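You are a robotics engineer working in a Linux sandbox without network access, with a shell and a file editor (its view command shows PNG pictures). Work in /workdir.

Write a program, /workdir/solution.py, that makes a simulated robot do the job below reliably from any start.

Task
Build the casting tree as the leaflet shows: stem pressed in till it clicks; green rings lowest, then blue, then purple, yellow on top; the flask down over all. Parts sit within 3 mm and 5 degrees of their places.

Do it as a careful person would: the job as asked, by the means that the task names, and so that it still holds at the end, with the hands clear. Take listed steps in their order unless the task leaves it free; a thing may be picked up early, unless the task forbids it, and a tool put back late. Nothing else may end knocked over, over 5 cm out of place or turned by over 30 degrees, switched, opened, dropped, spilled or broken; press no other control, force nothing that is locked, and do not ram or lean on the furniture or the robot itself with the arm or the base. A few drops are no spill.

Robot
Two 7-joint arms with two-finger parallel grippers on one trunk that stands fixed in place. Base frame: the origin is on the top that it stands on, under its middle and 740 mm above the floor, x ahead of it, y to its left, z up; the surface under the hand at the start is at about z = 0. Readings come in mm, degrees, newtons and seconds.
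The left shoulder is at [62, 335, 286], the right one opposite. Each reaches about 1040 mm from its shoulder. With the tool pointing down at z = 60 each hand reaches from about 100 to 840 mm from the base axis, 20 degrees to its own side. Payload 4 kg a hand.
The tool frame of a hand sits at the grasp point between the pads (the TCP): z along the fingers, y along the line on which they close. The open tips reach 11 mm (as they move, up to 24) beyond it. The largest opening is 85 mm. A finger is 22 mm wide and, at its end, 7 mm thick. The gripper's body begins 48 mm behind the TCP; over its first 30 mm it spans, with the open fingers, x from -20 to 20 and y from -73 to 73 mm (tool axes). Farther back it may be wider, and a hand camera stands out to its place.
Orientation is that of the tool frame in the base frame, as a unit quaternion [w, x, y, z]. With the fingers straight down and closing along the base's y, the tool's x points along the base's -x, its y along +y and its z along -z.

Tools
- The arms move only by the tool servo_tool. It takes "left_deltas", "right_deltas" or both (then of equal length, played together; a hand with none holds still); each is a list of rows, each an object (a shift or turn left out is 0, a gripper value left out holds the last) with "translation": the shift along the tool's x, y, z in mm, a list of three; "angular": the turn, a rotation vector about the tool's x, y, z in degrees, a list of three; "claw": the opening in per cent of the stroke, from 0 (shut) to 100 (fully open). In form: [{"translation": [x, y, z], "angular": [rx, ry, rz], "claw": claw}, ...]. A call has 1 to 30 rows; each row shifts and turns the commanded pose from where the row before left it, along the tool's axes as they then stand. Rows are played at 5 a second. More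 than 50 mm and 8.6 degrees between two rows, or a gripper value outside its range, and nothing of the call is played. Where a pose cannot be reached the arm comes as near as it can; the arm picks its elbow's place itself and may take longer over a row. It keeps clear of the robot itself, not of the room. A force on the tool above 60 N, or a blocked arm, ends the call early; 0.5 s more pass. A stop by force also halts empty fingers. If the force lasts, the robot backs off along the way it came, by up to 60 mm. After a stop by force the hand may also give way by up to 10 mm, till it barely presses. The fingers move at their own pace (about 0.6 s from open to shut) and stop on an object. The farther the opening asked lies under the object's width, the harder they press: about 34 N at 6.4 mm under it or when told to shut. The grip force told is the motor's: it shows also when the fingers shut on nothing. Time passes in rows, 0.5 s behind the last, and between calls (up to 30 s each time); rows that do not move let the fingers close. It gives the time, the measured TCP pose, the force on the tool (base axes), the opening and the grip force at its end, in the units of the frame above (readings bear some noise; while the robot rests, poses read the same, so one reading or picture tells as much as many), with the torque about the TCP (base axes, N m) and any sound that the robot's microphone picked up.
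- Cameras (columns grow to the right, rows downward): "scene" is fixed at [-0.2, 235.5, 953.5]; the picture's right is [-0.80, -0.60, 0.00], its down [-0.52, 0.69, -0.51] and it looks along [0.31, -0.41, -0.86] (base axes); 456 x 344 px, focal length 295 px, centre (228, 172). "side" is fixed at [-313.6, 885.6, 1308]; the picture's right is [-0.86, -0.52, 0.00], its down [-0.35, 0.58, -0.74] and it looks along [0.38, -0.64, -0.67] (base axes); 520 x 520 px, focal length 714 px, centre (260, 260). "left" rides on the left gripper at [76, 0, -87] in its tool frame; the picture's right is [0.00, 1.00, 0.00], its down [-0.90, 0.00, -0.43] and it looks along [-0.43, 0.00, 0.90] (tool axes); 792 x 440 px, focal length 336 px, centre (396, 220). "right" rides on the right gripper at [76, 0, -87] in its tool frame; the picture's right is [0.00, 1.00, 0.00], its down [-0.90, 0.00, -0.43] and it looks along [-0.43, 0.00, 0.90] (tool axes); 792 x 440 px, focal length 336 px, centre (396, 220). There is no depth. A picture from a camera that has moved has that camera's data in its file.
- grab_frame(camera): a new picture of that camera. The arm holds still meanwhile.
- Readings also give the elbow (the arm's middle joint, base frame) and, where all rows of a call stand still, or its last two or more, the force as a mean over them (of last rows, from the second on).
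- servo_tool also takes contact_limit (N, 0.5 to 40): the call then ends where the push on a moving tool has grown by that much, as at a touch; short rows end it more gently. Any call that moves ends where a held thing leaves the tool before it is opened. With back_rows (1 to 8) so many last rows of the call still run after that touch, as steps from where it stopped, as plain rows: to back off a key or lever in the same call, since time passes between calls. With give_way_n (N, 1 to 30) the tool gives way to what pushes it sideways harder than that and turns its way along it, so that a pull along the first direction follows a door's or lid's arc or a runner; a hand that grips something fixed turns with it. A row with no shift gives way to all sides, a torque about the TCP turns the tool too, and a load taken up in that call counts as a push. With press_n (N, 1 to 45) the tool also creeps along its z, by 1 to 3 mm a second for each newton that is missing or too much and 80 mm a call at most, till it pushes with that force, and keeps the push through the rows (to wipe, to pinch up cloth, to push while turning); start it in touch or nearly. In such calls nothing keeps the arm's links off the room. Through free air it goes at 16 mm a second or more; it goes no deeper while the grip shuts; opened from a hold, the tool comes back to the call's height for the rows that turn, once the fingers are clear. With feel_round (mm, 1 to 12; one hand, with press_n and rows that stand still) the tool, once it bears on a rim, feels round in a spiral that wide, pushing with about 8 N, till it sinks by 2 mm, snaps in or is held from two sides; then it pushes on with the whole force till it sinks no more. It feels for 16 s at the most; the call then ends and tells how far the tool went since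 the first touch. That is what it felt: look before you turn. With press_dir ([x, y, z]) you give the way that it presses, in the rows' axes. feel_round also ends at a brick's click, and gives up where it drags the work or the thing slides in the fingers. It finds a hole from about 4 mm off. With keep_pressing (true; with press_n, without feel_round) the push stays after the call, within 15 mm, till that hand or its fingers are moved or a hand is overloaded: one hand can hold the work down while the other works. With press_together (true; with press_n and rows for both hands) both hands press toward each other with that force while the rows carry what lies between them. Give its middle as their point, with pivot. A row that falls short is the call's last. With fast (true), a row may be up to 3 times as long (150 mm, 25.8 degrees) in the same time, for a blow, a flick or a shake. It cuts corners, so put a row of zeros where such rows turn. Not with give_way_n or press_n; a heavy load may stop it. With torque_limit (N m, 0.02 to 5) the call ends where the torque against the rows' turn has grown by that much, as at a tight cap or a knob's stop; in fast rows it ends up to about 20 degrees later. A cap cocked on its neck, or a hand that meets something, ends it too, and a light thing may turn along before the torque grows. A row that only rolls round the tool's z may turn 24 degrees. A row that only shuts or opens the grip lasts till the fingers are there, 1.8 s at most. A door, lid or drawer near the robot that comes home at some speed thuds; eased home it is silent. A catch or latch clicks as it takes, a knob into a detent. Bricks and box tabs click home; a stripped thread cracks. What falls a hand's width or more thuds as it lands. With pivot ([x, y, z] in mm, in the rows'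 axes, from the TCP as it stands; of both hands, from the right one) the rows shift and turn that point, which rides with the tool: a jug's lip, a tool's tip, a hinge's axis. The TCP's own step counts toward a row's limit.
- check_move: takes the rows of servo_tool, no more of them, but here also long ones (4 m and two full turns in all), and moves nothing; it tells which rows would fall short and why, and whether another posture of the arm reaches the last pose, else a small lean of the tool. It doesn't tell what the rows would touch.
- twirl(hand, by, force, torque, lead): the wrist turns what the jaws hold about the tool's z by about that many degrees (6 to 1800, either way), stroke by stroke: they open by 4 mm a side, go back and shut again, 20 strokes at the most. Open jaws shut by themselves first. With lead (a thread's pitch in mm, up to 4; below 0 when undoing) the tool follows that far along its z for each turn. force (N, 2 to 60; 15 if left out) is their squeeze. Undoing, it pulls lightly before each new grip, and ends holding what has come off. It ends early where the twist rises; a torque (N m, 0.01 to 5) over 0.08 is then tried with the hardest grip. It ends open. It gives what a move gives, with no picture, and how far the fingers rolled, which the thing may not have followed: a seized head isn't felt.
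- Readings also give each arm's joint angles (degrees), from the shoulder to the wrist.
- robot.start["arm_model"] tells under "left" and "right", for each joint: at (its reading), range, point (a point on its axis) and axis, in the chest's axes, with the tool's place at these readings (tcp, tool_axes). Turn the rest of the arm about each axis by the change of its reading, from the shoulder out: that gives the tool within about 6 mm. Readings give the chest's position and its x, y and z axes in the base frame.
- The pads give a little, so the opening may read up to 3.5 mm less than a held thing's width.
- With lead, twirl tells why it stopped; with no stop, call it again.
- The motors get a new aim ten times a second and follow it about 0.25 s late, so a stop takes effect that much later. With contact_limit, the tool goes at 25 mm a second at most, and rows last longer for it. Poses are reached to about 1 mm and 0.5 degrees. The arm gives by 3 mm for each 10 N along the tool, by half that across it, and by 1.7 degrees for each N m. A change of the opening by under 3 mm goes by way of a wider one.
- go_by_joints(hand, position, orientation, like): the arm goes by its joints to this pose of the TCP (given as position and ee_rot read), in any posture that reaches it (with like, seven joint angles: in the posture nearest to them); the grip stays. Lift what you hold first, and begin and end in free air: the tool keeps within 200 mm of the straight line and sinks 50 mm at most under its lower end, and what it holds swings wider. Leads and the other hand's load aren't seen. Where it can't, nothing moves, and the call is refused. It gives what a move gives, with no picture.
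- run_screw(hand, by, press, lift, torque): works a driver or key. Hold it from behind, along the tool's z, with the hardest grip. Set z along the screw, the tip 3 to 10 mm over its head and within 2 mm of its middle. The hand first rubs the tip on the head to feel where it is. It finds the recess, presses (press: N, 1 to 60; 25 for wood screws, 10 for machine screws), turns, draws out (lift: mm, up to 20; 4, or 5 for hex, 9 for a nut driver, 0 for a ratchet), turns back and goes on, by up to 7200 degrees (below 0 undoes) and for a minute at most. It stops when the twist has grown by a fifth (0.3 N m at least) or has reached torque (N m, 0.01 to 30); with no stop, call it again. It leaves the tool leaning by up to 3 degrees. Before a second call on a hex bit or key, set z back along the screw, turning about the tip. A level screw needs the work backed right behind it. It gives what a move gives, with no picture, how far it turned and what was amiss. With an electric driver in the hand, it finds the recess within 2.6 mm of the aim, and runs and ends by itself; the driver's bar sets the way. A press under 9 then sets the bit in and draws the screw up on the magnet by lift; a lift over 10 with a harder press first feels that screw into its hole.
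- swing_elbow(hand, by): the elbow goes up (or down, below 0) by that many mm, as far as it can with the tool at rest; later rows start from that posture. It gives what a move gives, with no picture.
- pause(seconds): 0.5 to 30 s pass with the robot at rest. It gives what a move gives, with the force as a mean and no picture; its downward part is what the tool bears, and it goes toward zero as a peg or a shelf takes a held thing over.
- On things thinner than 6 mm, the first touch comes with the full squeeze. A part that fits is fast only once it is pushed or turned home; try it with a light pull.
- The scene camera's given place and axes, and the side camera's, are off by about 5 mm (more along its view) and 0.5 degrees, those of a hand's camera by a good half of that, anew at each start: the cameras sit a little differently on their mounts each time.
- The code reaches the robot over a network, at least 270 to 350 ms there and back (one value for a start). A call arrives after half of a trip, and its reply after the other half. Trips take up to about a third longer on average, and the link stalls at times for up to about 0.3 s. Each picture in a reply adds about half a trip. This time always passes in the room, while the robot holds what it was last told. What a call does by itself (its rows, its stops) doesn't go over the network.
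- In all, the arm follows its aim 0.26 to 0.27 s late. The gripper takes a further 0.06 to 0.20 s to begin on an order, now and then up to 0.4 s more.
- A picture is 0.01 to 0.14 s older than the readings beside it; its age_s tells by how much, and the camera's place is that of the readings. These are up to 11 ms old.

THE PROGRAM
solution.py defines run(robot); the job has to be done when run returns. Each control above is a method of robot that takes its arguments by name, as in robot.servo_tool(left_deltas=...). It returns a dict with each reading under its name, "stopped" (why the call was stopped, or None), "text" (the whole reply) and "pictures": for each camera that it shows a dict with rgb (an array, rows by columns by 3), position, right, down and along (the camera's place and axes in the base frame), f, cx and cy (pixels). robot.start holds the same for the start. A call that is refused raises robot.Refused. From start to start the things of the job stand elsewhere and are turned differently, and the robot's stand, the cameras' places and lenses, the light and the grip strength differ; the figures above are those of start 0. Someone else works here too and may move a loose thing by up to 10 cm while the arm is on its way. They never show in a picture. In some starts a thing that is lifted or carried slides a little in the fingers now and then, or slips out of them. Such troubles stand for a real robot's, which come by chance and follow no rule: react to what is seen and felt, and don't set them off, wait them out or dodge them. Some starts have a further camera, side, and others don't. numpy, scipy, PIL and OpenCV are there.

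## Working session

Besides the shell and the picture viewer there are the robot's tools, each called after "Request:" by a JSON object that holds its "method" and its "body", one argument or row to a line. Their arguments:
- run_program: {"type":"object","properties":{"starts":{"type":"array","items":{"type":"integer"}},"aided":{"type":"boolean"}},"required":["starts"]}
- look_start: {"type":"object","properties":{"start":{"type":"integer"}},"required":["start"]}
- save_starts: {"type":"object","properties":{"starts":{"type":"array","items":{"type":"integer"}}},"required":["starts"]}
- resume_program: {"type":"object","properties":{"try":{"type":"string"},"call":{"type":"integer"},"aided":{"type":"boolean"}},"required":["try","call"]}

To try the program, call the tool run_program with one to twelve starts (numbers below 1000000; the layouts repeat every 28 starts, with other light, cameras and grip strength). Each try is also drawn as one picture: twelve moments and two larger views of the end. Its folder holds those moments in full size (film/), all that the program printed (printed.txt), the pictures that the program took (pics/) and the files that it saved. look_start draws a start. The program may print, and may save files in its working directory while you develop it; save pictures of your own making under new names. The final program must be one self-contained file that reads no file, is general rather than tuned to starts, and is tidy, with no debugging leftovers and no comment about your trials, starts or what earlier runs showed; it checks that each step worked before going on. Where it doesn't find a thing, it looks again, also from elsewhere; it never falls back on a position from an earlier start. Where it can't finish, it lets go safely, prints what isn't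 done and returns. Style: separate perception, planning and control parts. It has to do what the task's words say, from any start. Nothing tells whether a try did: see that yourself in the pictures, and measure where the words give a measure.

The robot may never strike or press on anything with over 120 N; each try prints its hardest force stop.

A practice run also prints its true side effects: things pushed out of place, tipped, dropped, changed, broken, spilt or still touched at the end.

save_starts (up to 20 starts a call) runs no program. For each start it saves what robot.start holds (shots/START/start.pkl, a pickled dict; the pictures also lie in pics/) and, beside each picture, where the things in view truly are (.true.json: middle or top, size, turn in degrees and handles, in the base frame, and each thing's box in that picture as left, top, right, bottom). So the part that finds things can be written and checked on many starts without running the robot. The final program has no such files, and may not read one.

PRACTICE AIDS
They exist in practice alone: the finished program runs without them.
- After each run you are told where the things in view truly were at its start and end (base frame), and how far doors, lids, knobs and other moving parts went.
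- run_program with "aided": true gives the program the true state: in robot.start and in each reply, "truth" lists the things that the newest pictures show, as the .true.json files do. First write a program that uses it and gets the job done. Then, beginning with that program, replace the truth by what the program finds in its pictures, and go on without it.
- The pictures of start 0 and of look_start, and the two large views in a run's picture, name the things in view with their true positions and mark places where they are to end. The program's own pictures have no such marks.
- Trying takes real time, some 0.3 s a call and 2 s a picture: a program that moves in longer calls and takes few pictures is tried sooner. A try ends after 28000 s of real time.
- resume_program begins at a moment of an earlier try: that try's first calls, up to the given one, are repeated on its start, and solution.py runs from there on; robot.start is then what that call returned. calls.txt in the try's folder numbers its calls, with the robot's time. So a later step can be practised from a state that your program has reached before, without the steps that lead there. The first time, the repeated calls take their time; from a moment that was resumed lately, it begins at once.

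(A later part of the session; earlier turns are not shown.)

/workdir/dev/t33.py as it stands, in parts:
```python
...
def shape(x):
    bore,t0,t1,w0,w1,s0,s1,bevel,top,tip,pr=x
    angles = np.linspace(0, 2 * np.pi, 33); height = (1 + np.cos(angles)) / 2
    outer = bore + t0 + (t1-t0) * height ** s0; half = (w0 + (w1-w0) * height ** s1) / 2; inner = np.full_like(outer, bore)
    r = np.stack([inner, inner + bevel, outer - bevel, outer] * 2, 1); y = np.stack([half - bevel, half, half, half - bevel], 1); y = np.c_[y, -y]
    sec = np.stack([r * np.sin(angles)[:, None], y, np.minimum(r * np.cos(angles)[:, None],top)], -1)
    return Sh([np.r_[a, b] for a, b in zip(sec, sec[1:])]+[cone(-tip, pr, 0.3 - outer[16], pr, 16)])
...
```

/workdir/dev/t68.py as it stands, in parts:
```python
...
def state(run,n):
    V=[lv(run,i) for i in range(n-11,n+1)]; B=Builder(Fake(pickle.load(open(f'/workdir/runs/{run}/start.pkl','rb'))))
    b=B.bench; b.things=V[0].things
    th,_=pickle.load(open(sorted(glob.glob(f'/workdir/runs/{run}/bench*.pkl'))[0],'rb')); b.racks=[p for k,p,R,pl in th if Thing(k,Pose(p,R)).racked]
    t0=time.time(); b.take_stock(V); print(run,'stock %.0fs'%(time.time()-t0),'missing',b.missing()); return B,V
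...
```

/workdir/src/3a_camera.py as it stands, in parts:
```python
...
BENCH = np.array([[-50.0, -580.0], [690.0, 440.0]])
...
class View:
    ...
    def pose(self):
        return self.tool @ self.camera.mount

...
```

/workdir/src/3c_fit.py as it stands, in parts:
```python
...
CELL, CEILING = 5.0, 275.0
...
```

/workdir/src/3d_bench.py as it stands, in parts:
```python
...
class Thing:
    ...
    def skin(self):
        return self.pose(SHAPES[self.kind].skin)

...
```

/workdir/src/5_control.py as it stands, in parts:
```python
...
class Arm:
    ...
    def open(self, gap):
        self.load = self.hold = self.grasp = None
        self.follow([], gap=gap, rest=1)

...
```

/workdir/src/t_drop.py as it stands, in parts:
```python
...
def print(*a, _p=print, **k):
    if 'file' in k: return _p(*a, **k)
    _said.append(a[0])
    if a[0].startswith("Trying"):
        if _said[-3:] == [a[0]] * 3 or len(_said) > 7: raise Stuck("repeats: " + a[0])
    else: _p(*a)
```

```bash
cd /workdir; cat src/1_geometry.py src/2_models.py; cat dev/t68.py dev/L.py dev/S.py; ls runs | tail -20
```

```text
"""Builds the casting tree: stem, green, blue and purple rings, the yellow ring, then the flask.

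Units are millimetres, degrees and newtons. The parts of this file: geometry, models of the things
and of the robot, perception, planning, control, and the job that uses them.
"""
import contextlib
import copy
import itertools
from collections import namedtuple
from functools import cached_property

import cv2
import numpy as np
from scipy import ndimage
from scipy.optimize import linear_sum_assignment
from scipy.spatial import cKDTree
from scipy.spatial.transform import Rotation


# ======================================================================================
# Geometry
# ======================================================================================

EAST, NORTH, UP = np.eye(3)


def unit(v):
    v = np.asarray(v, float)
    return v / np.linalg.norm(v, axis=-1, keepdims=True)


def turn(vector):
    """Rotation matrix (or matrices) of a rotation vector in degrees."""
    return Rotation.from_rotvec(np.radians(vector)).as_matrix()


def turn_vector(matrix):
    return np.degrees(Rotation.from_matrix(matrix).as_rotvec())


def squared_up(matrix):
    """The rotation matrix nearest to a rounded one."""
    return Rotation.from_matrix(matrix).as_matrix()


def angle_between(a, b):
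    return float(np.degrees(np.arccos(np.clip(unit(a) @ unit(b), -1, 1))))


def heading(direction):
    return float(np.degrees(np.arctan2(direction[1], direction[0])))


def distances(points, a, b):
    """From each point to the segment between a and b."""
    share = np.clip((points - a) @ (b - a) / ((b - a) @ (b - a)), 0, 1)
    return np.linalg.norm(points - a - share[..., None] * (b - a), axis=-1)


class Pose:
    """A rigid placement; calling it maps points from its own frame to the outer one."""

    def __init__(self, p=(0, 0, 0), R=np.eye(3)):
        self.p, self.R = np.array(p, float), np.array(R, float)

    def __call__(self, points):
        return np.asarray(points) @ self.R.T + self.p

    def __matmul__(self, other):
        return Pose(self(other.p), self.R @ other.R)

    @property
    def axis(self):
        return self.R[:, 2]

    def inverse(self):
        return Pose(-self.p @ self.R, self.R.T)

    def shifted(self, step):
        """Moved by a step in the outer frame."""
        return Pose(self.p + step, self.R)

    def nudged(self, change):
        """Moved and turned by six numbers in its own frame."""
        return self @ Pose(change[:3], turn(change[3:]))

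    def offset_to(self, other):
        """The six numbers that nudge this pose onto the other."""
        return np.r_[(other.p - self.p) @ self.R, turn_vector(self.R.T @ other.R)]

    def apart(self, other):
        offset = self.offset_to(other)
        return np.linalg.norm(offset[:3]), np.linalg.norm(offset[3:])

    def toward(self, other, share):
        return self.nudged(self.offset_to(other) * share)


def spun(yaw, p=(0, 0, 0)):
    return Pose(p, turn(UP * yaw))


def pointing_down(p, yaw, lean=0.0):
    """A tool pose with the fingers down; a positive lean makes the camera look more steeply."""
    return Pose(p, turn(UP * yaw) @ np.diag([-1.0, 1.0, -1.0]) @ turn(NORTH * lean))


# ======================================================================================
# Models of the things and of the robot
# ======================================================================================

class Shape:
    """A union of convex pieces, each spanned by two cross-sections of equally many points."""

    def __init__(self, pieces, spacing=1.6):
        self.pieces = pieces
        self.corners = np.concatenate(pieces)
        skin = []
        for piece in pieces:
            a, b = np.split(piece, 2)
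            steps = int(np.linalg.norm(b - a, axis=1).max() / spacing) + 2
            skin.append(np.linspace(a, b, steps).reshape(-1, 3))
        skin = np.concatenate(skin)
        self.skin = skin[np.unique(np.round(skin / spacing), axis=0, return_index=True)[1]]
        self.middle = self.skin.mean(0)
        self.radius = np.linalg.norm(self.skin - self.middle, axis=1).max()


def circle(radius, z, count=32):
    angles = np.arange(count) * 2 * np.pi / count
    return np.c_[radius * np.cos(angles), radius * np.sin(angles), np.full(count, z)]


def cone(z0, r0, z1, r1, count=32):
    return np.r_[circle(r0, z0, count), circle(r1, z1, count)]


def box(xs, ys, zs):
    return np.array([[x, y, z] for z in zs for x in xs for y in ys], float)


# A ring's frame: origin in the middle of the band, the peg along -z, the finger hole along y.
RING_BORE, RING_TOP, PEG_TIP, PEG_WIDTH = 9.5, 13.5, 31.0, 3.76
RACK_TOP = 15.0
RACKED_HEIGHT = 35.0
LYING = {"green": (85.5, 4.3), "blue": (90.0, 3.4), "purple": (88.0, 3.0), "yellow": (83.4, 5.5)}  # tilt, height


def ring_shape(thick, wide, bevel, swell=(1, 1), head=None):
    """thick and wide give the band at the peg and at the top; swell says how late it grows."""
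    angles = np.linspace(0, 2 * np.pi, 33)
    height = (1 + np.cos(angles)) / 2
    outer = RING_BORE + thick[0] + (thick[1] - thick[0]) * height ** swell[0]
    half = (wide[0] + (wide[1] - wide[0]) * height ** swell[1]) / 2
    inner = np.full_like(outer, RING_BORE)
    r = np.stack([inner, inner + bevel, outer - bevel, outer] * 2, 1)
    y = np.stack([half - bevel, half, half, half - bevel], 1)
    y = np.c_[y, -y]
    sections = np.stack([r * np.sin(angles)[:, None], y, np.minimum(r * np.cos(angles)[:, None], RING_TOP)], -1)
    pieces = [np.r_[a, b] for a, b in zip(sections, sections[1:])]
    pieces.append(cone(0.25 - PEG_TIP, PEG_WIDTH / 2, 0.3 - outer[16], PEG_WIDTH / 2, 16))
    if head:
        pieces.append(cone(outer[0] - 0.5, head[0], head[2], head[1], 16))
    return Shape(pieces)


# The stem's frame: origin in the middle of the grip on its top tube, x along a side of its foot.
STEM_FOOT = -109.5
STEM_TOP = 6.4
SOCKET_LEAN = 41.0
SOCKET_DEPTH = 11.0
TIERS = {"green": (-69.2, 45), "blue": (-42.3, 0), "purple": (-15.3, 45)}


def socket_mouths(colour):
    """Poses of the mouths for one colour in the stem's frame: z out of the hole, x level."""
    if colour == "yellow":
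        return [Pose(UP * STEM_TOP)]
    height, first = TIERS[colour]
    mouth = Pose([0, -15.85, height], turn(EAST * SOCKET_LEAN))
    return [spun(first + yaw) @ mouth for yaw in (0, 90, 180, 270)]


def stem_shape():
    profile = [(-93.4, 11.7), (-85.3, 6.45), (-12.0, 6.45), (-6.2, 4.9)]
    pieces = [cone(*a, *b) for a, b in zip(profile, profile[1:])]
    pieces += [cone(-6.2, 4.54, STEM_TOP, 4.54), box((-4.9, 4.9), (-4.9, 4.9), (STEM_FOOT, -93.4))]
    pieces += [mouth(cone(-17, 4.5, 0, 4.5, 24)) for tier in TIERS for mouth in socket_mouths(tier)]
    return Shape(pieces, 2.4)


# The base's frame: origin on the table under its middle, the two tabs along y.
BASE_FLOOR, BASE_LIP, BASE_RADIUS = 34.0, 46.0, 58.0
STEM_SEAT = 38.0 - STEM_FOOT
STEM_HOLE_DEPTH = 16.0

# The flask's frame: origin in the middle of its upper rim.
FLASK_RADIUS, RIM_RADIUS, MOUTH_RADIUS, FLASK_HEIGHT = 50.5, 50.0, 49.2, 152.0

RINGS = ("green", "blue", "purple", "yellow")
ORDER = ("stem", *RINGS, "flask")
COUNTS = {"base": 1, "stem": 1, "green": 4, "blue": 4, "purple": 4, "yellow": 1, "flask": 1}
SHAPES = {
    "green": ring_shape((1.7, 4.8), (5.1, 10.65), 1.04, (4.55, 4.55)),
    "blue": ring_shape((1.9, 1.75), (6.8, 6.9), 0.53),
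    "purple": ring_shape((1.5, 1.65), (3.6, 3.6), 0.25, head=(2.53, 3.43, 13.6)),
    "yellow": ring_shape((1.98, 4.94), (5.76, 12.6), 0.9, (4.57, 4.78)),
    "stem": stem_shape(),
    "base": Shape([cone(26.5, BASE_RADIUS, BASE_LIP, BASE_RADIUS, 96), cone(0, 50, 26.5, 50, 96),
                   cone(BASE_FLOOR, 51.6, BASE_LIP, 54, 96), cone(BASE_FLOOR, 51, BASE_FLOOR, 21, 96),
                   cone(BASE_FLOOR, 21, 54, 12.3)]
                  + [box((-12, 12), (y, y + 4), (0, 4)) for y in (-68, -64, -60, -56, 52, 56, 60, 64)], 3),
    "flask": Shape([cone(-FLASK_HEIGHT, FLASK_RADIUS, 0, FLASK_RADIUS, 96)], 3),
}

# The hand, in the tool frame.
CAMERA_MOUNT = Pose([76, 0, -87], np.c_[NORTH, unit([-0.9032, 0, -0.4292]), unit([-0.4292, 0, 0.9032])])
STROKE = 85.0
PAD_HALF_WIDTH = 11.0
HAND_CORE = np.array([[0, 0, 0, 25], [81, 0, -105, 30]] + [[0, 0, z, 46] for z in (-80, -140, -200, -255)], float)

# The rest of the robot: the arms' links, and the mast between the arms that carries the scene camera.
LINK_RADIUS = 52.0
MAST = [(np.zeros(3), np.array([-190.0, -25, 900]), 28.0), (np.zeros(3), UP * 90, 48.0)]


def fingertip(gap):
    """How far the fingers reach beyond the tool's origin at this opening."""
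    return 24.3 - 13.0 * ((gap / 2 - 4) / 38.7) ** 2


def pad_shape(gap):
    """The two pads with their rounded corners."""
    tip, arc = fingertip(gap), np.radians(np.linspace(0, 90, 5))
    face = [(side * (5.94 + 5.06 * np.cos(a)), tip - 5.06 + 5.06 * np.sin(a)) for side in (1, -1) for a in arc]
    face += [(PAD_HALF_WIDTH, tip - 37.5), (-PAD_HALF_WIDTH, tip - 37.5)]
    return Shape([np.array([[x, side * y, z] for y in (gap / 2, gap / 2 + 6.44) for x, z in face])
                  for side in (1, -1)], 20)


def finger_blocks(gap):
    """Convex blocks that enclose the fingers, for masking them in pictures."""
    half, tip = gap / 2, fingertip(gap)
    finger = [box((-11, 11), (half, half + 7), (tip - 38, tip)),
              box((-9, 9), (half, half + 14), (tip - 44, tip - 5)),
              np.r_[box((-18, 18), (half + 1, half + 32), (tip - 56, tip - 41)),
                    box((-19, 19), (half / 3, 75), (-66, -64))]]
    return finger + [block * [1, -1, 1] for block in finger]


def hand_balls(gap):
    """Balls (x, y, z, radius) that enclose the hand; all but the pads' include a margin."""
    half, tip = gap / 2, fingertip(gap)
    finger = [(x, half + 3.3, tip - back, 3.6) for x in (-7.4, 0, 7.4) for back in (3.6, 10, 17, 24, 32)]
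    finger += [(x, half + 8, tip - back, 5.5) for x in (-4, 4) for back in (11, 20, 29, 37)]
    finger += [(x, half + out, tip - 48, 10) for x in (-6, 6) for out in (10, 22)]
    for share in (0.3, 0.65, 1.0):
        z = tip - 48 - share * (38 + gap / 12)
        finger += [(x, half + 22 + share * (29 - 0.66 * half), z, 13) for x in (-7, 7)]
        finger += [(x, half + 10 + share * (2 - half), z, 12) for x in (-10, 10)]
    body = [(0, y, -78, 24) for y in (-26, 0, 26)] + [(0, 0, z, 44) for z in (-125, -160, -200, -240, -280)]
    body += [(x, y, -108, 14) for x, y, _ in circle(28, 0, 8)]
    body += [(-45, y, z, 17) for y in (-9, 9) for z in (-91, -112)]
    body += [(81, 0, -99, 25), (55, 0, -116, 14)] + [(62, y, -153, 26) for y in (-28, 0, 28)]
    return np.array(finger + [(x, -y, z, r) for x, y, z, r in finger] + body, float)


from t65 import *
from dry import Fake
def state(run,n):
    V=[lv(run,i) for i in range(n-11,n+1)]; B=Builder(Fake(pickle.load(open(f'/workdir/runs/{run}/start.pkl','rb'))))
    b=B.bench; b.things=V[0].things
    th,_=pickle.load(open(sorted(glob.glob(f'/workdir/runs/{run}/bench*.pkl'))[0],'rb')); b.racks=[p for k,p,R,pl in th if Thing(k,Pose(p,R)).racked]
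    t0=time.time(); b.take_stock(V); print(run,'stock %.0fs'%(time.time()-t0),'missing',b.missing()); return B,V
def show(B,k):
    t0=time.time()
    try: t,p,bl=B.choose(k); tool=p.grip.pose@p.grip.hold.inverse(); print('  ',t.kind,t.pose.p,'w',p.grip.width,p.arm.name,'cost %.1f'%p.cost,'tool axis',tool.axis,'y',tool.R[:,1],'->',p.target.p,'hole z %.2f'%p.target.R[2,1],bl,'%.0fs'%(time.time()-t0))
    except Trouble as e: print('  ',e)
if __name__=='__main__':
  for run,k,p in CASES:
    n=int(sorted(glob.glob(f'/workdir/runs/{run}/bench*.pkl'))[-1][-7:-4]) - 24*run.endswith('134')
    B,V=state(run,n); show(B,k)
"""loads logged views of a run"""
from S import *
_cams={}
def lv(run,n):
    d=pickle.load(open(f'/workdir/runs/{run}/v{n:03d}.pkl','rb')); c=Camera(); c.mount=Pose(*d['mount']); c.wood=d['wood']
    v=View(c,d['rgb'],d['f'],(396,220),Pose(d['p'],d['R']),d['gap']); v.name=d['name']; v.truth=d['truth']; v.n=n
    v.things=[Thing(k,Pose(p,R),pl) for k,p,R,pl in d['things']]; v.hold=[(k,Pose(p,R)) for k,p,R in d['hold']]
    return v
def over(v,items,sc=2,crop=None):
    im=cv2.resize(v.rgb,None,fx=sc,fy=sc,interpolation=cv2.INTER_CUBIC)
    for k,pose,col in items:
        try: P,n=outline(SHAPES[k],pose,v,1.0)
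        except Exception: continue
        for p in np.round((v.project(pose(P))+0.5)*sc-0.5).astype(int):
            if 0<=p[0]<im.shape[1] and 0<=p[1]<im.shape[0]: im[p[1],p[0]]=col
    if crop: im=im[crop[1]*sc:crop[3]*sc,crop[0]*sc:crop[2]*sc]
    return im
def save(im): cv2.imwrite('/workdir/v/a.png',im[...,::-1])
def bench_at(run,v):
    fs=[f for f in sorted(glob.glob(f'/workdir/runs/{run}/bench*.pkl')) if int(f[-7:-4])<=v.n]
    return Bench(v.things,pickle.load(open(fs[-1],'rb'))[1])
"""loads the source parts and survey data"""
import glob,pickle,sys,time,os
import numpy as np
np.set_printoptions(suppress=True,precision=2,linewidth=170)
for _f in sorted(glob.glob('/workdir/src/[0-9]*.py')): exec(compile(open(_f).read(),_f,'exec'))
from sv import sheet
STARTS=(2,3,6,7,8,10,11,12,18,23,25,27)
def survey(s,cal=True):
    d=pickle.load(open(f'/workdir/runs/013_start{s}/survey.pkl','rb')); cams={n:Camera() for n in('left','right')}; V=[]; T={}
    for v in d['views']:
        w=View(cams[v['name']],v['rgb'],v['f'],(396,220),Pose(v['p'],v['R']),v['gap']); w.name=v['name']; V.append(w)
        for t in v['truth']: T[(t['name'],tuple(np.round(np.array(t['centre'])/6)))]=t
    fn=f'/workdir/dev/cal{s}.pkl'
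    if cal and os.path.exists(fn):
        for n,(p,R,w) in pickle.load(open(fn,'rb')).items(): cams[n].mount=Pose(p,R); cams[n].wood=w
    else:
        for n in cams: calibrate([v for v in V if v.name==n])
        pickle.dump({n:(c.mount.p,c.mount.R,c.wood) for n,c in cams.items()},open(fn,'wb'))
    return V,list(T.values()),d['start']
KIND={'signet ring pattern':'green','plain band pattern':'blue','claw ring pattern':'purple','crest ring pattern':'yellow','wax stem':'stem','casting flask':'flask'}
def tpose(t):
    k=KIND[t['name']]; c=np.array(t['centre']); R=turn(UP*t['yaw'])@turn(EAST*t['tilt'])
    up={'stem':51.5,'flask':76}.get(k,9 if k!='blue' else 10)
    return k,Pose(c+R[:,2]*up,R)
def draw(v,shape,pose,sc=4,pad=12,col=(0,255,0),size=None):
    uv=v.project(pose(shape.corners)); lo=np.floor(uv.min(0)-pad).astype(int); hi=(uv.max(0)+pad).astype(int)
    if size: sc=size/max(hi-lo); c=(lo+hi)/2; lo=c-size/sc/2; W=(size,size)
    else: W=tuple(((hi-lo)*sc).astype(int))
    im=cv2.warpAffine(v.rgb,np.array([[sc,0,-lo[0]*sc],[0,sc,-lo[1]*sc]],float),W,flags=cv2.INTER_CUBIC)
    P,n=outline(shape,pose,v,1.0)
    for p in np.round((v.project(pose(P))-lo)*sc).astype(int):
        if 0<=p[0]<im.shape[1] and 0<=p[1]<im.shape[0]: im[p[1],p[0]]=col
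    return im
def old(f,name,_c={}):
    """a start-0 close-up"""
    d=pickle.load(open('/workdir/runs/'+f+'.pkl','rb')); L=d['last']
    if name not in _c:
        _c[name]=Camera()
        fs=sorted(glob.glob(f'/workdir/runs/007_start0/{name[0]}[0-9]*.pkl')); vs=[]
        for g in fs[:8]:
            e=pickle.load(open(g,'rb')); vs.append(_c[name].view(e['pic'],np.array(e['last'][name+'_position']),e['last'][name+'_finger_gap']))
        calibrate(vs); print(name,CAMERA_MOUNT.offset_to(_c[name].mount),_c[name].wood)
    v=_c[name].view(d['pic'],np.array(L[name+'_position']),L[name+'_finger_gap']); v.truth=d['reply'].get('truth'); return v
022_start137
022_start138
023_start280
023_start281
023_start283
023_start284
023_start285
023_start286
023_start291
023_start302
023_start304
023_start305
023_start306
023_start307
024_start140
024_start143
024_start146
024_start149
024_start152
024_start162
```

```bash
cd /workdir/runs; for s in 149 162; do echo == $s; grep -n -m1 "no clear way" 024_start$s/log.txt; n=$(grep -n -m1 "no clear way" 024_start$s/log.txt | cut -d: -f1); done; tail -60 024_start149/log.txt | cut -c1-330
```

```text
== 149
100:[ 881.9   940] TROUBLE there is no clear way for the right hand
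== 162
186:[1728.8  1653] TROUBLE there is no clear way for the left hand
[2025.8  2063] TROUBLE there is no clear way for the left hand
[2025.8  2065]   UNREACHED left [  84. -221.   74.] [291. -50. 219.] left hand would fall short: row 2, 3, 4, 5 (row 2: the arm would meet the other arm; short by 21.0 mm and 0.0 degrees; another posture of the arm reaches the last pose)
[2025.8  2066]   UNREACHED left [  84. -221.   74.] [291. -50. 219.] left hand would fall short: row 2, 3, 4, 5, 6, 7, 8 (row 2: the arm would meet the other arm; short by 22.0 mm and 0.0 degrees; another posture of the arm reaches the last pose)
[2025.8  2068]   UNREACHED left [  84. -221.   74.] [291. -50. 219.] left hand would fall short: row 2, 3, 4, 5, 6, 7, 8, 9, 10 (row 2: the arm would meet the other arm; short by 12.0 mm and 0.0 degrees; another posture of the arm reaches the last pose)
[2025.8  2069]   UNREACHED left [  84. -221.   74.] [291. -50. 219.] left hand would fall short: row 2, 3, 4, 5, 6, 7, 8, 9, 10, 11 (row 2: the arm would meet the other arm; short by 14.0 mm and 0.0 degrees; another posture of the arm reaches the last pose)
[2025.8  2069] TROUBLE there is no clear way for the left hand
[2025.8  2069] TROUBLE there is no place for the purple part as it is held
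[2042.2  2073]  held 137 q0.93 gap22.6 d [ 0. -0. -0.] [-1.2  0.   0.5] TRUE d[ 0.8  0.2 -1. ] yaw-110 tilt1 (mine 1.3)
[2042.2  2080]   UNREACHED left [  84. -221.   74.] [299. -42. 219.] left hand would fall short: row 1, 2, 3, 4, 5 (row 1: the arm would meet the other arm; short by 21.0 mm and 0.0 degrees; another posture of the arm reaches the last pose)
[2042.2  2084]   UNREACHED left [  84. -221.   74.] [299. -42. 219.] left hand would fall short: row 1, 2, 3, 4, 5, 6, 7, 8, 9, 10, 11, 12, 13, 14, 15, 16 (row 1: the arm would meet the other arm; short by 58.0 mm and 0.0 degrees; another posture of the arm reaches the last pose)
[2042.2  2090]   UNREACHED left [  84. -221.   74.] [299. -42. 219.] left hand would fall short: row 1, 2, 3, 4, 5, 6, 7, 8, 9, 10, 11, 12, 13, 14, 15, 16, 17 (row 1: the arm would meet the other arm; short by 12.0 mm and 0.0 degrees; another posture of the arm reaches the last pose)
[2042.2  2095]   UNREACHED left [  84. -221.   74.] [299. -42. 219.] left hand would fall short: row 1, 2, 3, 4, 5, 6, 7, 8, 9, 10, 11, 12, 13, 14, 15, 16, 17 (row 1: the arm would meet the other arm; short by 47.0 mm and 0.0 degrees; another posture of the arm reaches the last pose)
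[2042.2  2095] TROUBLE there is no clear way for the left hand
[2042.2  2098]   UNREACHED left [  84. -221.   74.] [307. -50. 219.] left hand would fall short: row 2, 3, 4, 5, 6, 7, 8 (row 2: the arm would meet the other arm; short by 57.0 mm and 0.0 degrees; another posture of the arm reaches the last pose)
[2042.2  2100]   UNREACHED left [  84. -221.   74.] [307. -50. 219.] left hand would fall short: row 1, 2, 3, 4, 5, 6, 7, 8, 9, 10, 11 (row 1: the arm would meet the other arm; short by 22.0 mm and 0.0 degrees; another posture of the arm reaches the last pose)
[2042.2  2104]   UNREACHED left [  84. -221.   74.] [307. -50. 219.] left hand would fall short: row 1, 2, 3, 4, 5, 6, 7, 8, 9, 10, 11, 12, 13, 14, 15, 16, 17, 18, 19, 20, 21, 22 (row 1: the arm would meet the other arm; short by 12.0 mm and 0.0 degrees; another posture of the arm reaches the last 
[2042.2  2108]   UNREACHED left [  84. -221.   74.] [307. -50. 219.] left hand would fall short: row 2, 3, 4, 5, 6, 7, 8, 9, 10, 11, 12, 13, 14, 15, 16, 17, 18, 19, 20, 21, 22, 23, 24 (row 2: the arm would meet the other arm; short by 47.0 mm and 0.0 degrees; another posture of the arm reaches the 
[2042.2  2108] TROUBLE there is no clear way for the left hand
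[2042.2  2110]   UNREACHED left [  84. -221.   74.] [294. -44. 219.] left hand would fall short: row 2, 3, 4, 5 (row 2: the arm would meet the other arm; short by 21.0 mm and 0.0 degrees; another posture of the arm reaches the last pose)
[2042.2  2111]   UNREACHED left [  84. -221.   74.] [294. -44. 219.] left hand would fall short: row 2, 3, 4, 5, 6, 7 (row 2: the arm would meet the other arm; short by 22.0 mm and 0.0 degrees; another posture of the arm reaches the last pose)
[2042.2  2112]   UNREACHED left [  84. -221.   74.] [294. -44. 219.] left hand would fall short: row 2, 3, 4, 5, 6, 7, 8, 9, 10 (row 2: the arm would meet the other arm; short by 12.0 mm and 0.0 degrees; another posture of the arm reaches the last pose)
[2042.2  2114]   UNREACHED left [  84. -221.   74.] [294. -44. 219.] left hand would fall short: row 2, 3, 4, 5, 6, 7, 8, 9, 10, 11 (row 2: the arm would meet the other arm; short by 14.0 mm and 0.0 degrees; another posture of the arm reaches the last pose)
[2042.2  2114] TROUBLE there is no clear way for the left hand
[2042.2  2114] TROUBLE there is no place for the purple part as it is held
[2053.3  2118]  held 138 q0.93 gap22.6 d [ 0. -0. -0.] [-1.2  0.1  0.6] TRUE d[ 0.7  0.2 -1. ] yaw-110 tilt1 (mine 1.3)
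[2053.3  2123]   UNREACHED left [  84. -221.   74.] [299. -58. 219.] left hand would fall short: row 2, 3, 4, 5 (row 2: the arm would meet the other arm; short by 21.0 mm and 0.0 degrees; another posture of the arm reaches the last pose)
[2053.3  2124]   UNREACHED left [  84. -221.   74.] [299. -58. 219.] left hand would fall short: row 1, 2, 3, 4, 5, 6, 7 (row 1: the arm would meet the other arm; short by 22.0 mm and 0.0 degrees; another posture of the arm reaches the last pose)
[2053.3  2125]   UNREACHED left [  84. -221.   74.] [299. -58. 219.] left hand would fall short: row 1, 2, 3, 4, 5, 6, 7, 8 (row 1: the arm would meet the other arm; short by 12.0 mm and 0.0 degrees; another posture of the arm reaches the last pose)
[2053.3  2127]   UNREACHED left [  84. -221.   74.] [299. -58. 219.] left hand would fall short: row 2, 3, 4, 5, 6, 7, 8, 9, 10 (row 2: the arm would meet the other arm; short by 47.0 mm and 0.0 degrees; another posture of the arm reaches the last pose)
[2053.3  2127] TROUBLE there is no clear way for the left hand
[2053.3  2129]   UNREACHED left [  84. -221.   74.] [304. -56. 219.] left hand would fall short: row 1, 2, 3, 4, 5, 6, 7 (row 1: the arm would meet the other arm; short by 21.0 mm and 0.0 degrees; another posture of the arm reaches the last pose)
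[2053.3  2131]   UNREACHED left [  84. -221.   74.] [304. -56. 219.] left hand would fall short: row 2, 3, 4, 5, 6, 7, 8, 9 (row 2: the arm would meet the other arm; short by 58.0 mm and 0.0 degrees; another posture of the arm reaches the last pose)
[2053.3  2134]   UNREACHED left [  84. -221.   74.] [304. -56. 219.] left hand would fall short: row 2, 3, 4, 5, 6, 7, 8, 9, 10, 11, 12 (row 2: the arm would meet the other arm; short by 45.0 mm and 0.0 degrees; another posture of the arm reaches the last pose)
[2053.3  2136]   UNREACHED left [  84. -221.   74.] [304. -56. 219.] left hand would fall short: row 2, 3, 4, 5, 6, 7, 8, 9, 10, 11, 12, 13 (row 2: the arm would meet the other arm; short by 47.0 mm and 0.0 degrees; another posture of the arm reaches the last pose)
[2053.3  2136] TROUBLE there is no clear way for the left hand
[2053.3  2139]   UNREACHED left [  84. -221.   74.] [305. -45. 219.] left hand would fall short: row 2, 3, 4, 5, 6, 7 (row 2: the arm would meet the other arm; short by 57.0 mm and 0.0 degrees; another posture of the arm reaches the last pose)
[2053.3  2140]   UNREACHED left [  84. -221.   74.] [305. -45. 219.] left hand would fall short: row 1, 2, 3, 4, 5, 6 (row 1: the arm would meet the other arm; short by 22.0 mm and 0.0 degrees; another posture of the arm reaches the last pose)
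[2053.3  2144]   UNREACHED left [  84. -221.   74.] [305. -45. 219.] left hand would fall short: row 2, 3, 4, 5, 6, 7, 8, 9, 10, 11, 12, 13, 14, 15, 16, 17, 18, 19 (row 2: the arm would meet the other arm; short by 78.0 mm and 0.0 degrees; another posture of the arm reaches the last pose)
[2053.3  2148]   UNREACHED left [  84. -221.   74.] [305. -45. 219.] left hand would fall short: row 1, 2, 3, 4, 5, 6, 7, 8, 9, 10, 11, 12, 13, 14, 15, 16, 17, 18, 19, 20 (row 1: the arm would meet the other arm; short by 14.0 mm and 0.0 degrees; another posture of the arm reaches the last pose)
[2053.3  2148] TROUBLE there is no clear way for the left hand
[2053.3  2148] TROUBLE there is no place for the purple part as it is held
[2064.4  2151]  held 139 q0.92 gap22.6 d [ 0. -0.  0.] [-1.2  0.1  0.6] TRUE d[ 0.8  0.2 -1.1] yaw-110 tilt1 (mine 1.3)
[2064.4  2156]   UNREACHED left [  84. -221.   74.] [293. -55. 219.] left hand would fall short: row 2, 3, 4, 5 (row 2: the arm would meet the other arm; short by 21.0 mm and 0.0 degrees; another posture of the arm reaches the last pose)
[2064.4  2157]   UNREACHED left [  84. -221.   74.] [293. -55. 219.] left hand would fall short: row 2, 3, 4, 5, 6, 7, 8 (row 2: the arm would meet the other arm; short by 22.0 mm and 0.0 degrees; another posture of the arm reaches the last pose)
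[2064.4  2158]   UNREACHED left [  84. -221.   74.] [293. -55. 219.] left hand would fall short: row 2, 3, 4, 5, 6, 7, 8, 9, 10, 11 (row 2: the arm would meet the other arm; short by 12.0 mm and 0.0 degrees; another posture of the arm reaches the last pose)
[2064.4  2160]   UNREACHED left [  84. -221.   74.] [293. -55. 219.] left hand would fall short: row 2, 3, 4, 5, 6, 7, 8, 9, 10, 11, 12, 13 (row 2: the arm would meet the other arm; short by 14.0 mm and 0.0 degrees; another posture of the arm reaches the last pose)
[2064.4  2160] TROUBLE there is no clear way for the left hand
[2064.4  2162]   UNREACHED left [  84. -221.   74.] [291. -50. 219.] left hand would fall short: row 2, 3, 4, 5 (row 2: the arm would meet the other arm; short by 21.0 mm and 0.0 degrees; another posture of the arm reaches the last pose)
[2064.4  2163]   UNREACHED left [  84. -221.   74.] [291. -50. 219.] left hand would fall short: row 2, 3, 4, 5, 6, 7, 8 (row 2: the arm would meet the other arm; short by 22.0 mm and 0.0 degrees; another posture of the arm reaches the last pose)
[2064.4  2164]   UNREACHED left [  84. -221.   74.] [291. -50. 219.] left hand would fall short: row 2, 3, 4, 5, 6, 7, 8, 9, 10 (row 2: the arm would meet the other arm; short by 12.0 mm and 0.0 degrees; another posture of the arm reaches the last pose)
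[2064.4  2165]   UNREACHED left [  84. -221.   74.] [291. -50. 219.] left hand would fall short: row 2, 3, 4, 5, 6, 7, 8, 9, 10, 11 (row 2: the arm would meet the other arm; short by 14.0 mm and 0.0 degrees; another posture of the arm reaches the last pose)
[2064.4  2165] TROUBLE there is no clear way for the left hand
[2064.4  2168]   UNREACHED left [  84. -221.   74.] [300. -42. 219.] left hand would fall short: row 1, 2, 3, 4, 5 (row 1: the arm would meet the other arm; short by 21.0 mm and 0.0 degrees; another posture of the arm reaches the last pose)
[2064.4  2172]   UNREACHED left [  84. -221.   74.] [300. -42. 219.] left hand would fall short: row 1, 2, 3, 4, 5, 6, 7, 8, 9, 10, 11, 12, 13, 14, 15, 16 (row 1: the arm would meet the other arm; short by 58.0 mm and 0.0 degrees; another posture of the arm reaches the last pose)
[2064.4  2176]   UNREACHED left [  84. -221.   74.] [300. -42. 219.] left hand would fall short: row 1, 2, 3, 4, 5, 6, 7, 8, 9, 10, 11, 12, 13, 14, 15, 16, 17 (row 1: the arm would meet the other arm; short by 12.0 mm and 0.0 degrees; another posture of the arm reaches the last pose)
[2064.4  2181]   UNREACHED left [  84. -221.   74.] [300. -42. 219.] left hand would fall short: row 1, 2, 3, 4, 5, 6, 7, 8, 9, 10, 11, 12, 13, 14, 15, 16, 17 (row 1: the arm would meet the other arm; short by 47.0 mm and 0.0 degrees; another posture of the arm reaches the last pose)
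[2064.4  2181] TROUBLE there is no clear way for the left hand
[2064.4  2181] TROUBLE there is no place for the purple part as it is held
[2075.3  2183]    reply touch None [  83.9 -221.    50.1] [0.  0.4 0.4]
[2096.3  2200] END
```

```bash
cd /workdir/runs; n=$(grep -n "CHOOSE purple" 024_start149/log.txt | tail -1 | cut -d: -f1); sed -n "$((n-3)),$((n+12))p" 024_start149/log.txt | cut -c1-260; echo; sed -n 96,103p 024_start149/log.txt | cut -c1-260; echo; sed -n 170,190p 024_start162/log.txt | cut -c1-260; echo ...; grep -v UNREACHED 024_start162/log.txt | tail -32 | cut -c1-200
```

```text
[1970.2  1963]    reply touch None [275.2 -73.7 166.4] [ 0.  -1.3 -0.1]
[1972.9  1968]  push left -0.2 off [-0.3  0.1 -0.2 -0.1 -0.3 -0.2] F [ 0.3 -0.5  0.1]
[1980.8  1979]  judge 134 purple q0.77 True [-0.5  1.  -0.5 -1.6  0.1 -0.5] TRUE d[-0.2  0.5 -0.4] yaw-45 tilt45 (mine 44.4)
[1980.8  1980] CHOOSE purple [  90. -223.   34.] left cost 5.1 hold [ 0.  0. 17.] ax[-0.38 -0.   -0.93] yaw90.0 to [279. -29. 147.] True
[1980.8  1982]   UNREACHED left [265. -84. 209.] [  69. -214.   92.] left hand would fall short: row 13, 14, 15, 16, 17, 18, 19, 20, 21, 22 (row 13: the arm would meet the other arm; short by 15.0 mm and 15.0 degrees; another posture of the arm reaches the las
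[1980.8  1984]   UNREACHED left [265. -84. 209.] [  69. -214.   92.] left hand would fall short: row 14, 15, 16, 17, 18, 19, 20, 21, 22, 23, 24 (row 14: the arm would meet the other arm; short by 13.0 mm and 14.0 degrees; another posture of the arm reaches the
[2003.2  2000]   at left [  69. -214.   92.] q [ 84  47 -30  90  53  59  62] elbow [ 97  27 573]
[2004.5  2002]  locate 135 purple ('q0.87', [0.2, -0.1, 0.0], np.float64(0.3), 'TRUE d[ 0.6  0.2 -0.4] yaw-110 tilt0 (mine 0.2)')
[2014.9  2009]   creep [-0.3  0.9  0.3  0.1  0.   0. ]
[2021.1  2014]  shut 22.6 [0.  0.  0.3]
[2025.8  2020]  held 136 q0.93 gap22.6 d [ 0. -0. -0.] [-1.2  0.1  0.5] TRUE d[ 0.8  0.2 -1. ] yaw-110 tilt1 (mine 1.3)
[2025.8  2021]   UNREACHED left [  84. -221.   74.] [261. -13. 187.] left hand would fall short: row 1, 2, 3, 4, 5 (row 1: the arm would meet the other arm; short by 21.0 mm and 0.0 degrees; another posture of the arm reaches the last pose)
[2025.8  2023]   UNREACHED left [  84. -221.   74.] [261. -13. 187.] left hand would fall short: row 2, 3, 4, 5, 6 (row 2: the arm would meet the other arm; short by 58.0 mm and 0.0 degrees; another posture of the arm reaches the last pose)
[2025.8  2025]   UNREACHED left [  84. -221.   74.] [261. -13. 187.] left hand would fall short: row 2, 3, 4, 5, 6, 7, 8 (row 2: the arm would meet the other arm; short by 45.0 mm and 0.0 degrees; another posture of the arm reaches the last pose)
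[2025.8  2026]   UNREACHED left [  84. -221.   74.] [261. -13. 187.] left hand would fall short: row 1, 2, 3, 4, 5, 6, 7, 8 (row 1: the arm would meet the other arm; short by 14.0 mm and 0.0 degrees; another posture of the arm reaches the last pose)
[2025.8  2026] TROUBLE there is no clear way for the left hand

[ 845.7   902]   at left [ 500. -370.   70.] q [ 77  81  14  30  45  61 -13] elbow [159 -76 354]
[ 847.0   905]  held 65 q0.93 gap3.8 d [-0.8 -0.  -0.9] [ 0.1  1.7 -0.3] TRUE d[ 1.2  0.6 -0.8] yaw90 tilt126 (mine 125.7)
[ 863.0   920]  locate 67 green ('q0.77', [-0.1, -0.1, 0.1], np.float64(0.7), 'TRUE d[ 0.6  0.3 -0.7] yaw90 tilt85 (mine 85.3)')
[ 863.0   927] CHOOSE green [ 517. -371.    4.] right cost 5.4 hold [-6.6  0.  19.9] ax[-0.84 -0.   -0.55] yaw89.8 to [299. -50. 174.] False
[ 881.9   940] TROUBLE there is no clear way for the right hand
[ 881.9   952] CHOOSE green [ 517. -371.    4.] right cost 6.0 hold [ 6.3  0.  20. ] ax[ 0.94  0.   -0.35] yaw-90.1 to [299. -50. 174.] False
[ 906.3   969]   at right [ 528. -371.   68.] q [ 11  49  27  84 -19  67  20] elbow [ 374 -274  558]
[ 908.9   972]  locate 68 green ('q0.78', [-1.0, -0.3, 0.2], np.float64(0.8), 'TRUE d[-0.3  0.1 -0.6] yaw90 tilt85 (mine 85.3)')

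[1540.3  1477]   creep [ 0.3 -0.  -0.6  0.1 -0.2  0.2]
[1546.9  1482]  shut 3.6 [-0.3 -0.2  0.2]
[1551.9  1489]  held 109 q0.91 gap3.6 d [1.3 0.5 0.7] [-0.5 -0.1 -0. ] TRUE d[-0.4  0.8 -0.6] yaw39 tilt1 (mine 0.6)
[1560.5  1499]   at right [ 449. -305.  320.] q [ 4 12  1 91 -1 78 42] elbow [ 146 -330  695]
[1561.8  1501]  held 110 q0.90 gap3.6 d [1.3 0.5 0.7] [-0.6 -0.1 -0. ] TRUE d[ 0.1  0.  -0.1] yaw-22 tilt0 (mine 0.1)
[1570.5  1509]    reply touch None [ 449.3 -305.3  148. ] [ 0.1  0.3 -2.6]
[1577.9  1516]  locate 111 flask ('q0.92', [-0.6, 0.1, 0.1], np.float64(0.1), 'TRUE d[ 0.2  0.4 -0.2] yaw-22 tilt0 (mine 0.2)')
[1667.1  1585]   elbow [165. 458. 673.] [ 96. 390. 701.] 3.1s [0.5 0. ]
[1668.5  1614] STOCK missing [] [('base', [349.0, -100.0, -1.0]), ('flask', [415.0, -269.0, 152.0]), ('blue', [517.0, -193.0, 3.0]), ('purple', [189.0, -236.0, 34.0]), ('purple', [237.0, -304.0, 34.0]), ('purple', [213.0, -270.0, 35.0]), ('purple', [261.0, -33
[1668.5  1616] CHOOSE flask [ 415. -269.  152.] left cost 2.3 hold [  0.  -49.5  -4. ] ax[ 0. -0. -1.] yaw90.0 to [460. 160. 152.] False
[1708.1  1637]   elbow [339.  85. 483.] [280.  65. 531.] 3.8s [0.1 0. ]
[1708.1  1637]   at left [ 402. -222.  193.] q [ 52  55 -21  43  17  85  99] elbow [280  65 531]
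[1709.5  1639]  locate 124 flask ('q0.76', [-0.1, 0.2, 0.3], np.float64(0.1), 'TRUE d[-0.3  0.8  0.2] yaw-22 tilt0 (mine 0.1)')
[1718.6  1645]   creep [ 0.6 -0.3 -0.1 -0.  -0.4  0.4]
[1725.2  1648]  shut 4.2 [-0.1  0.1  0. ]
[1728.8  1653]  held 125 q0.82 gap4.2 d [-0.4  0.5  1.1] [-0.8  0.1  0. ] TRUE d[ 0.   0.8 -0. ] yaw-21 tilt1 (mine 1.3)
[1728.8  1653] TROUBLE there is no clear way for the left hand
[1728.8  1653] TROUBLE there is no clear way for the left hand
[1728.8  1654] TROUBLE there is no clear way for the left hand
[1728.8  1654] TROUBLE there is no place for the flask part as it is held
[1733.3  1658]  held 126 q0.82 gap4.2 d [-0.4  0.5  1.1] [-0.8  0.1  0. ] TRUE d[ 0.   0.8 -0. ] yaw-21 tilt1 (mine 1.3)
...
[1667.1  1585]   elbow [165. 458. 673.] [ 96. 390. 701.] 3.1s [0.5 0. ]
[1668.5  1614] STOCK missing [] [('base', [349.0, -100.0, -1.0]), ('flask', [415.0, -269.0, 152.0]), ('blue', [517.0, -193.0, 3.0]), ('purple', [189.0, -236.0, 34.0]), ('purple', [237.0, -304.0, 34.0]
[1668.5  1616] CHOOSE flask [ 415. -269.  152.] left cost 2.3 hold [  0.  -49.5  -4. ] ax[ 0. -0. -1.] yaw90.0 to [460. 160. 152.] False
[1708.1  1637]   elbow [339.  85. 483.] [280.  65. 531.] 3.8s [0.1 0. ]
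[1708.1  1637]   at left [ 402. -222.  193.] q [ 52  55 -21  43  17  85  99] elbow [280  65 531]
[1709.5  1639]  locate 124 flask ('q0.76', [-0.1, 0.2, 0.3], np.float64(0.1), 'TRUE d[-0.3  0.8  0.2] yaw-22 tilt0 (mine 0.1)')
[1718.6  1645]   creep [ 0.6 -0.3 -0.1 -0.  -0.4  0.4]
[1725.2  1648]  shut 4.2 [-0.1  0.1  0. ]
[1728.8  1653]  held 125 q0.82 gap4.2 d [-0.4  0.5  1.1] [-0.8  0.1  0. ] TRUE d[ 0.   0.8 -0. ] yaw-21 tilt1 (mine 1.3)
[1728.8  1653] TROUBLE there is no clear way for the left hand
[1728.8  1653] TROUBLE there is no clear way for the left hand
[1728.8  1654] TROUBLE there is no clear way for the left hand
[1728.8  1654] TROUBLE there is no place for the flask part as it is held
[1733.3  1658]  held 126 q0.82 gap4.2 d [-0.4  0.5  1.1] [-0.8  0.1  0. ] TRUE d[ 0.   0.8 -0. ] yaw-21 tilt1 (mine 1.3)
[1733.3  1659] TROUBLE there is no clear way for the left hand
[1733.3  1659] TROUBLE there is no clear way for the left hand
[1733.3  1659] TROUBLE there is no clear way for the left hand
[1733.3  1659] TROUBLE there is no place for the flask part as it is held
[1738.0  1664]  held 127 q0.83 gap4.2 d [-0.4  0.5  1.2] [-0.8  0.1  0. ] TRUE d[ 0.   0.8 -0.1] yaw-21 tilt1 (mine 1.3)
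[1738.0  1665] TROUBLE there is no clear way for the left hand
[1738.0  1665] TROUBLE there is no clear way for the left hand
[1738.0  1666] TROUBLE there is no clear way for the left hand
[1738.0  1666] TROUBLE there is no place for the flask part as it is held
[1742.5  1671]  held 128 q0.83 gap4.2 d [-0.4  0.5  1.2] [-0.9  0.1  0. ] TRUE d[ 0.   0.8 -0. ] yaw-21 tilt1 (mine 1.3)
[1742.5  1671] TROUBLE there is no clear way for the left hand
[1742.5  1672] TROUBLE there is no clear way for the left hand
[1742.5  1672] TROUBLE there is no clear way for the left hand
[1742.5  1672] TROUBLE there is no place for the flask part as it is held
[1746.9  1676]    reply touch None [ 402.8 -222.1  149.4] [-0.5  0.3 -2.3]
[1771.3  1695] TROUBLE the left hand fell short of its goal
[1775.4  1697]   BY JOINTS
[1775.4  1697] END
```

```bash
cd /workdir/dev; export OMP_NUM_THREADS=1 OPENBLAS_NUM_THREADS=1; cat t65.py dry.py | head -60; cat > t80.py <<'E'
from t68 import *
import sys
run=sys.argv[1]
ns=[int(f[-7:-4]) for f in sorted(glob.glob(f'/workdir/runs/{run}/bench*.pkl'))]; print(ns)
n=ns[int(sys.argv[2])]
B,V=state(run,n)
pickle.dump(([(t.kind,t.pose.p,t.pose.R,t.place) for t in B.bench.things],B.bench.heights),open(f'/tmp/{run}.pkl','wb'))
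b=B.bench
for t in b.things:
    if t.place=='loose' and t.lying: print(t.kind,t.pose.p,t.pose.axis,t.pose.R[:,1])
h=np.clip(b.heights*2,0,255).astype(np.uint8); im=cv2.applyColorMap(h,cv2.COLORMAP_JET); im[b.heights==0]=0
im=cv2.resize(im,None,fx=4,fy=4,interpolation=cv2.INTER_NEAREST)
for t in b.things:
    for p in t.skin[::9]:
        c=((p[:2]-BENCH[0])/CELL*4+2).astype(int)
        if 0<=c[0]<im.shape[0] and 0<=c[1]<im.shape[1]: im[c[0],c[1]]=255
cv2.imwrite(f'/workdir/v/h_{run}.png',im[::-1,::-1])
print(BENCH,CELL)
E
(python3 t80.py 024_start140 -1 & python3 t80.py 024_start146 -1; wait); python3 t80.py 024_start162 -1
```

```text
from L import *
CASES=[('022_start134','green',(242,121,37)),('022_start136','blue',(228,194,23)),('022_start137','green',(169,55,15)),('022_start138','yellow',(29,-65,19))]
def last_views(run,k=40):
    n=len(glob.glob(f'/workdir/runs/{run}/v*.pkl')); return [lv(run,i) for i in range(n-k+1,n+1)]
def crop(v,p,mm=45,size=250):
    c=v.project(np.array(p,float)); h=mm*v.focal/v.distance(np.array(p,float)); sc=size/2/h
    return cv2.warpAffine(v.rgb,np.array([[sc,0,-(c[0]-h)*sc],[0,sc,-(c[1]-h)*sc]],float),(size,size),flags=cv2.INTER_CUBIC)
if __name__=='__main__':
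    rows=[]
    for run,k,p in CASES:
        V=last_views(run); F=facing(V,np.array(p,float),12); F=[F[0]]+F[-8::2]
        rows.append(np.hstack([crop(v,p) for v in F]))
        print(run,[ (t['centre'],t['yaw'],t['tilt']) for v in V[-12:] for t in v.truth if KIND.get(t['name'])==k and np.linalg.norm(np.array(t['centre'])-p)<9][:1])
    save(np.vstack(rows))
    print([t for t in V[0].truth if 'block' in t['name']][:2])
"""dry run: perfect kinematic robot, perception mocked"""
import S
from S import *
from t9 import bench_of
class Fake:
    class Refused(Exception): pass
    def __init__(s,st):
        s.start=st; s.r=dict(st); s.ch={n:Chain(st['arm_model'][n],st['chest position']) for n in('left','right')}; s.p={}; s.t=0; s.short=0
        for n in s.ch:
            w,x,y,z=st[n+'_ee_rot']; s.p[n]=Pose(st[n+'_position'],Rotation.from_quat([x,y,z,w]).as_matrix())
    def out(s,stop=None,heard=None):
        for n,p in s.p.items():
            x,y,z,w=Rotation.from_matrix(p.R).as_quat(); s.r[n+'_position']=p.p; s.r[n+'_ee_rot']=[w,x,y,z]
        s.t+=0.9; s.r.update(stopped=stop,heard=heard,time=s.t); return dict(s.r)
    def swing_elbow(s,hand,by): s.swung=getattr(s,'swung',0)+1; return s.out()
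    def check_move(s,**k):
        (key,rows),=k.items(); assert 1<=len(rows)<=30; return dict(text="ok")
    def pause(s,seconds): s.t+=seconds; return s.out()
    def servo_tool(s,contact_limit=None,**k):
        (key,rows),=k.items(); n=key[:-7]; arm=[a for a in s.b.arms if a.name==n][0]; assert 1<=len(rows)<=30
        stop=heard=None
        for r in rows:
            d,a=np.linalg.norm(r['translation']),np.linalg.norm(r['angular']); assert d<=50 and a<=8.6,(d,a)
            s.t+=max(.2,d/25 if contact_limit else 0)
            s.p[n]=s.p[n].nudged(np.r_[r['translation'],r['angular']])
            if 'claw' in r:
                g=r['claw']*.85
                if g==0: g=WIDTHS[min((t for t in s.b.bench.things if t.kind!='base'),key=lambda t:np.linalg.norm(t.skin-s.p[n]([0,0,17]),axis=1).min()).kind]
                s.r[n+'_finger_gap']=g
            if d>6 or a>1:
                q,sl=s.ch[n].solve([s.p[n]],np.array(s.r[n+'_joint angles']),10); s.r[n+'_joint angles']=q[0]; s.short+=sl[0]<0
            if contact_limit and arm.load:
                at=s.p[n]@arm.hold
                if any(np.linalg.norm(at.p-h.p)<3 and (at.p-h.p)@h.axis<0 for h,_ in homes(s.b.bench,arm.load.kind)+homes(s.b.bench,'yellow')): stop,heard='as was asked','snap'; break
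                if at(SHAPES[arm.load.kind].skin)[:,2].min()<0: stop='as was asked'; break
        return s.out(stop,heard)
def dry(s,bench=None,hook=None):
    b,st=bench or bench_of(s); rb=Fake(st); B=Builder(rb); rb.b=B; t0=time.time(); out=[]
    S.Arm.look=lambda a:a.settle(); S.calibrate=lambda v:None
    def stock(self,views):
        if not self.things: self.things,self.heights=b.things,b.heights
    S.Bench.take_stock=stock; S.locate=lambda t,v:Fit(t.pose,1,0); S.locate_held=lambda k,h,v:Fit(h,1,0); S.fit=lambda k,p,*a,**kw:Fit(p,1,0)
    S.judge_ring=lambda k,h,v:(Fit(h,1,0),True); S.has_gone=lambda f,v,b:False
    S.Arm.holds_load=True; S.ring_at=lambda k,pl,v,r:Fit(spun(heading(B.last.pose.axis)+90,np.r_[pl[:2],LYING[k][1]])@Pose(R=turn(EAST*LYING[k][0])),1,0)
    ch=B.choose
[12, 26, 55, 81, 99, 111, 134, 150, 162, 174]
024_start140 stock 17s missing []
blue [ 455.98 -197.05    3.11] [ 0.79 -0.61  0.  ] [-0.01  0.    1.  ]
yellow [ 152.83 -209.36    6.18] [-0.99 -0.1   0.11] [0.11 0.02 0.99]
[[ -50. -580.]
 [ 690.  440.]] 5.0
[12, 41, 58, 73, 107, 127, 143, 155, 167]
024_start146 stock 33s missing []
blue [497.9   14.42   2.73] [0.26 0.97 0.01] [-0.   -0.01  1.  ]
yellow [354.25  29.58   9.45] [-0.45 -0.84  0.29] [-0.17  0.4   0.9 ]
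[[ -50. -580.]
 [ 690.  440.]] 5.0
[12, 34, 56, 78, 100, 123]
024_start162 stock 31s missing []
blue [ 516.95 -192.83    3.01] [0.2  0.98 0.  ] [-0.01 -0.    1.  ]
yellow [ 421.81 -399.78    5.82] [0.97 0.22 0.11] [-0.11 -0.02  0.99]
[[ -50. -580.]
 [ 690.  440.]] 5.0
```

```bash
cd /workdir/dev; python3 -c "
import cv2,numpy as np
ims=[cv2.resize(cv2.imread(f'/workdir/v/h_024_start{s}.png'),None,fx=.7,fy=.7) for s in (140,146,162)]
cv2.imwrite('/workdir/v/a.png',np.hstack(ims))"
```

```text
(no output)
```

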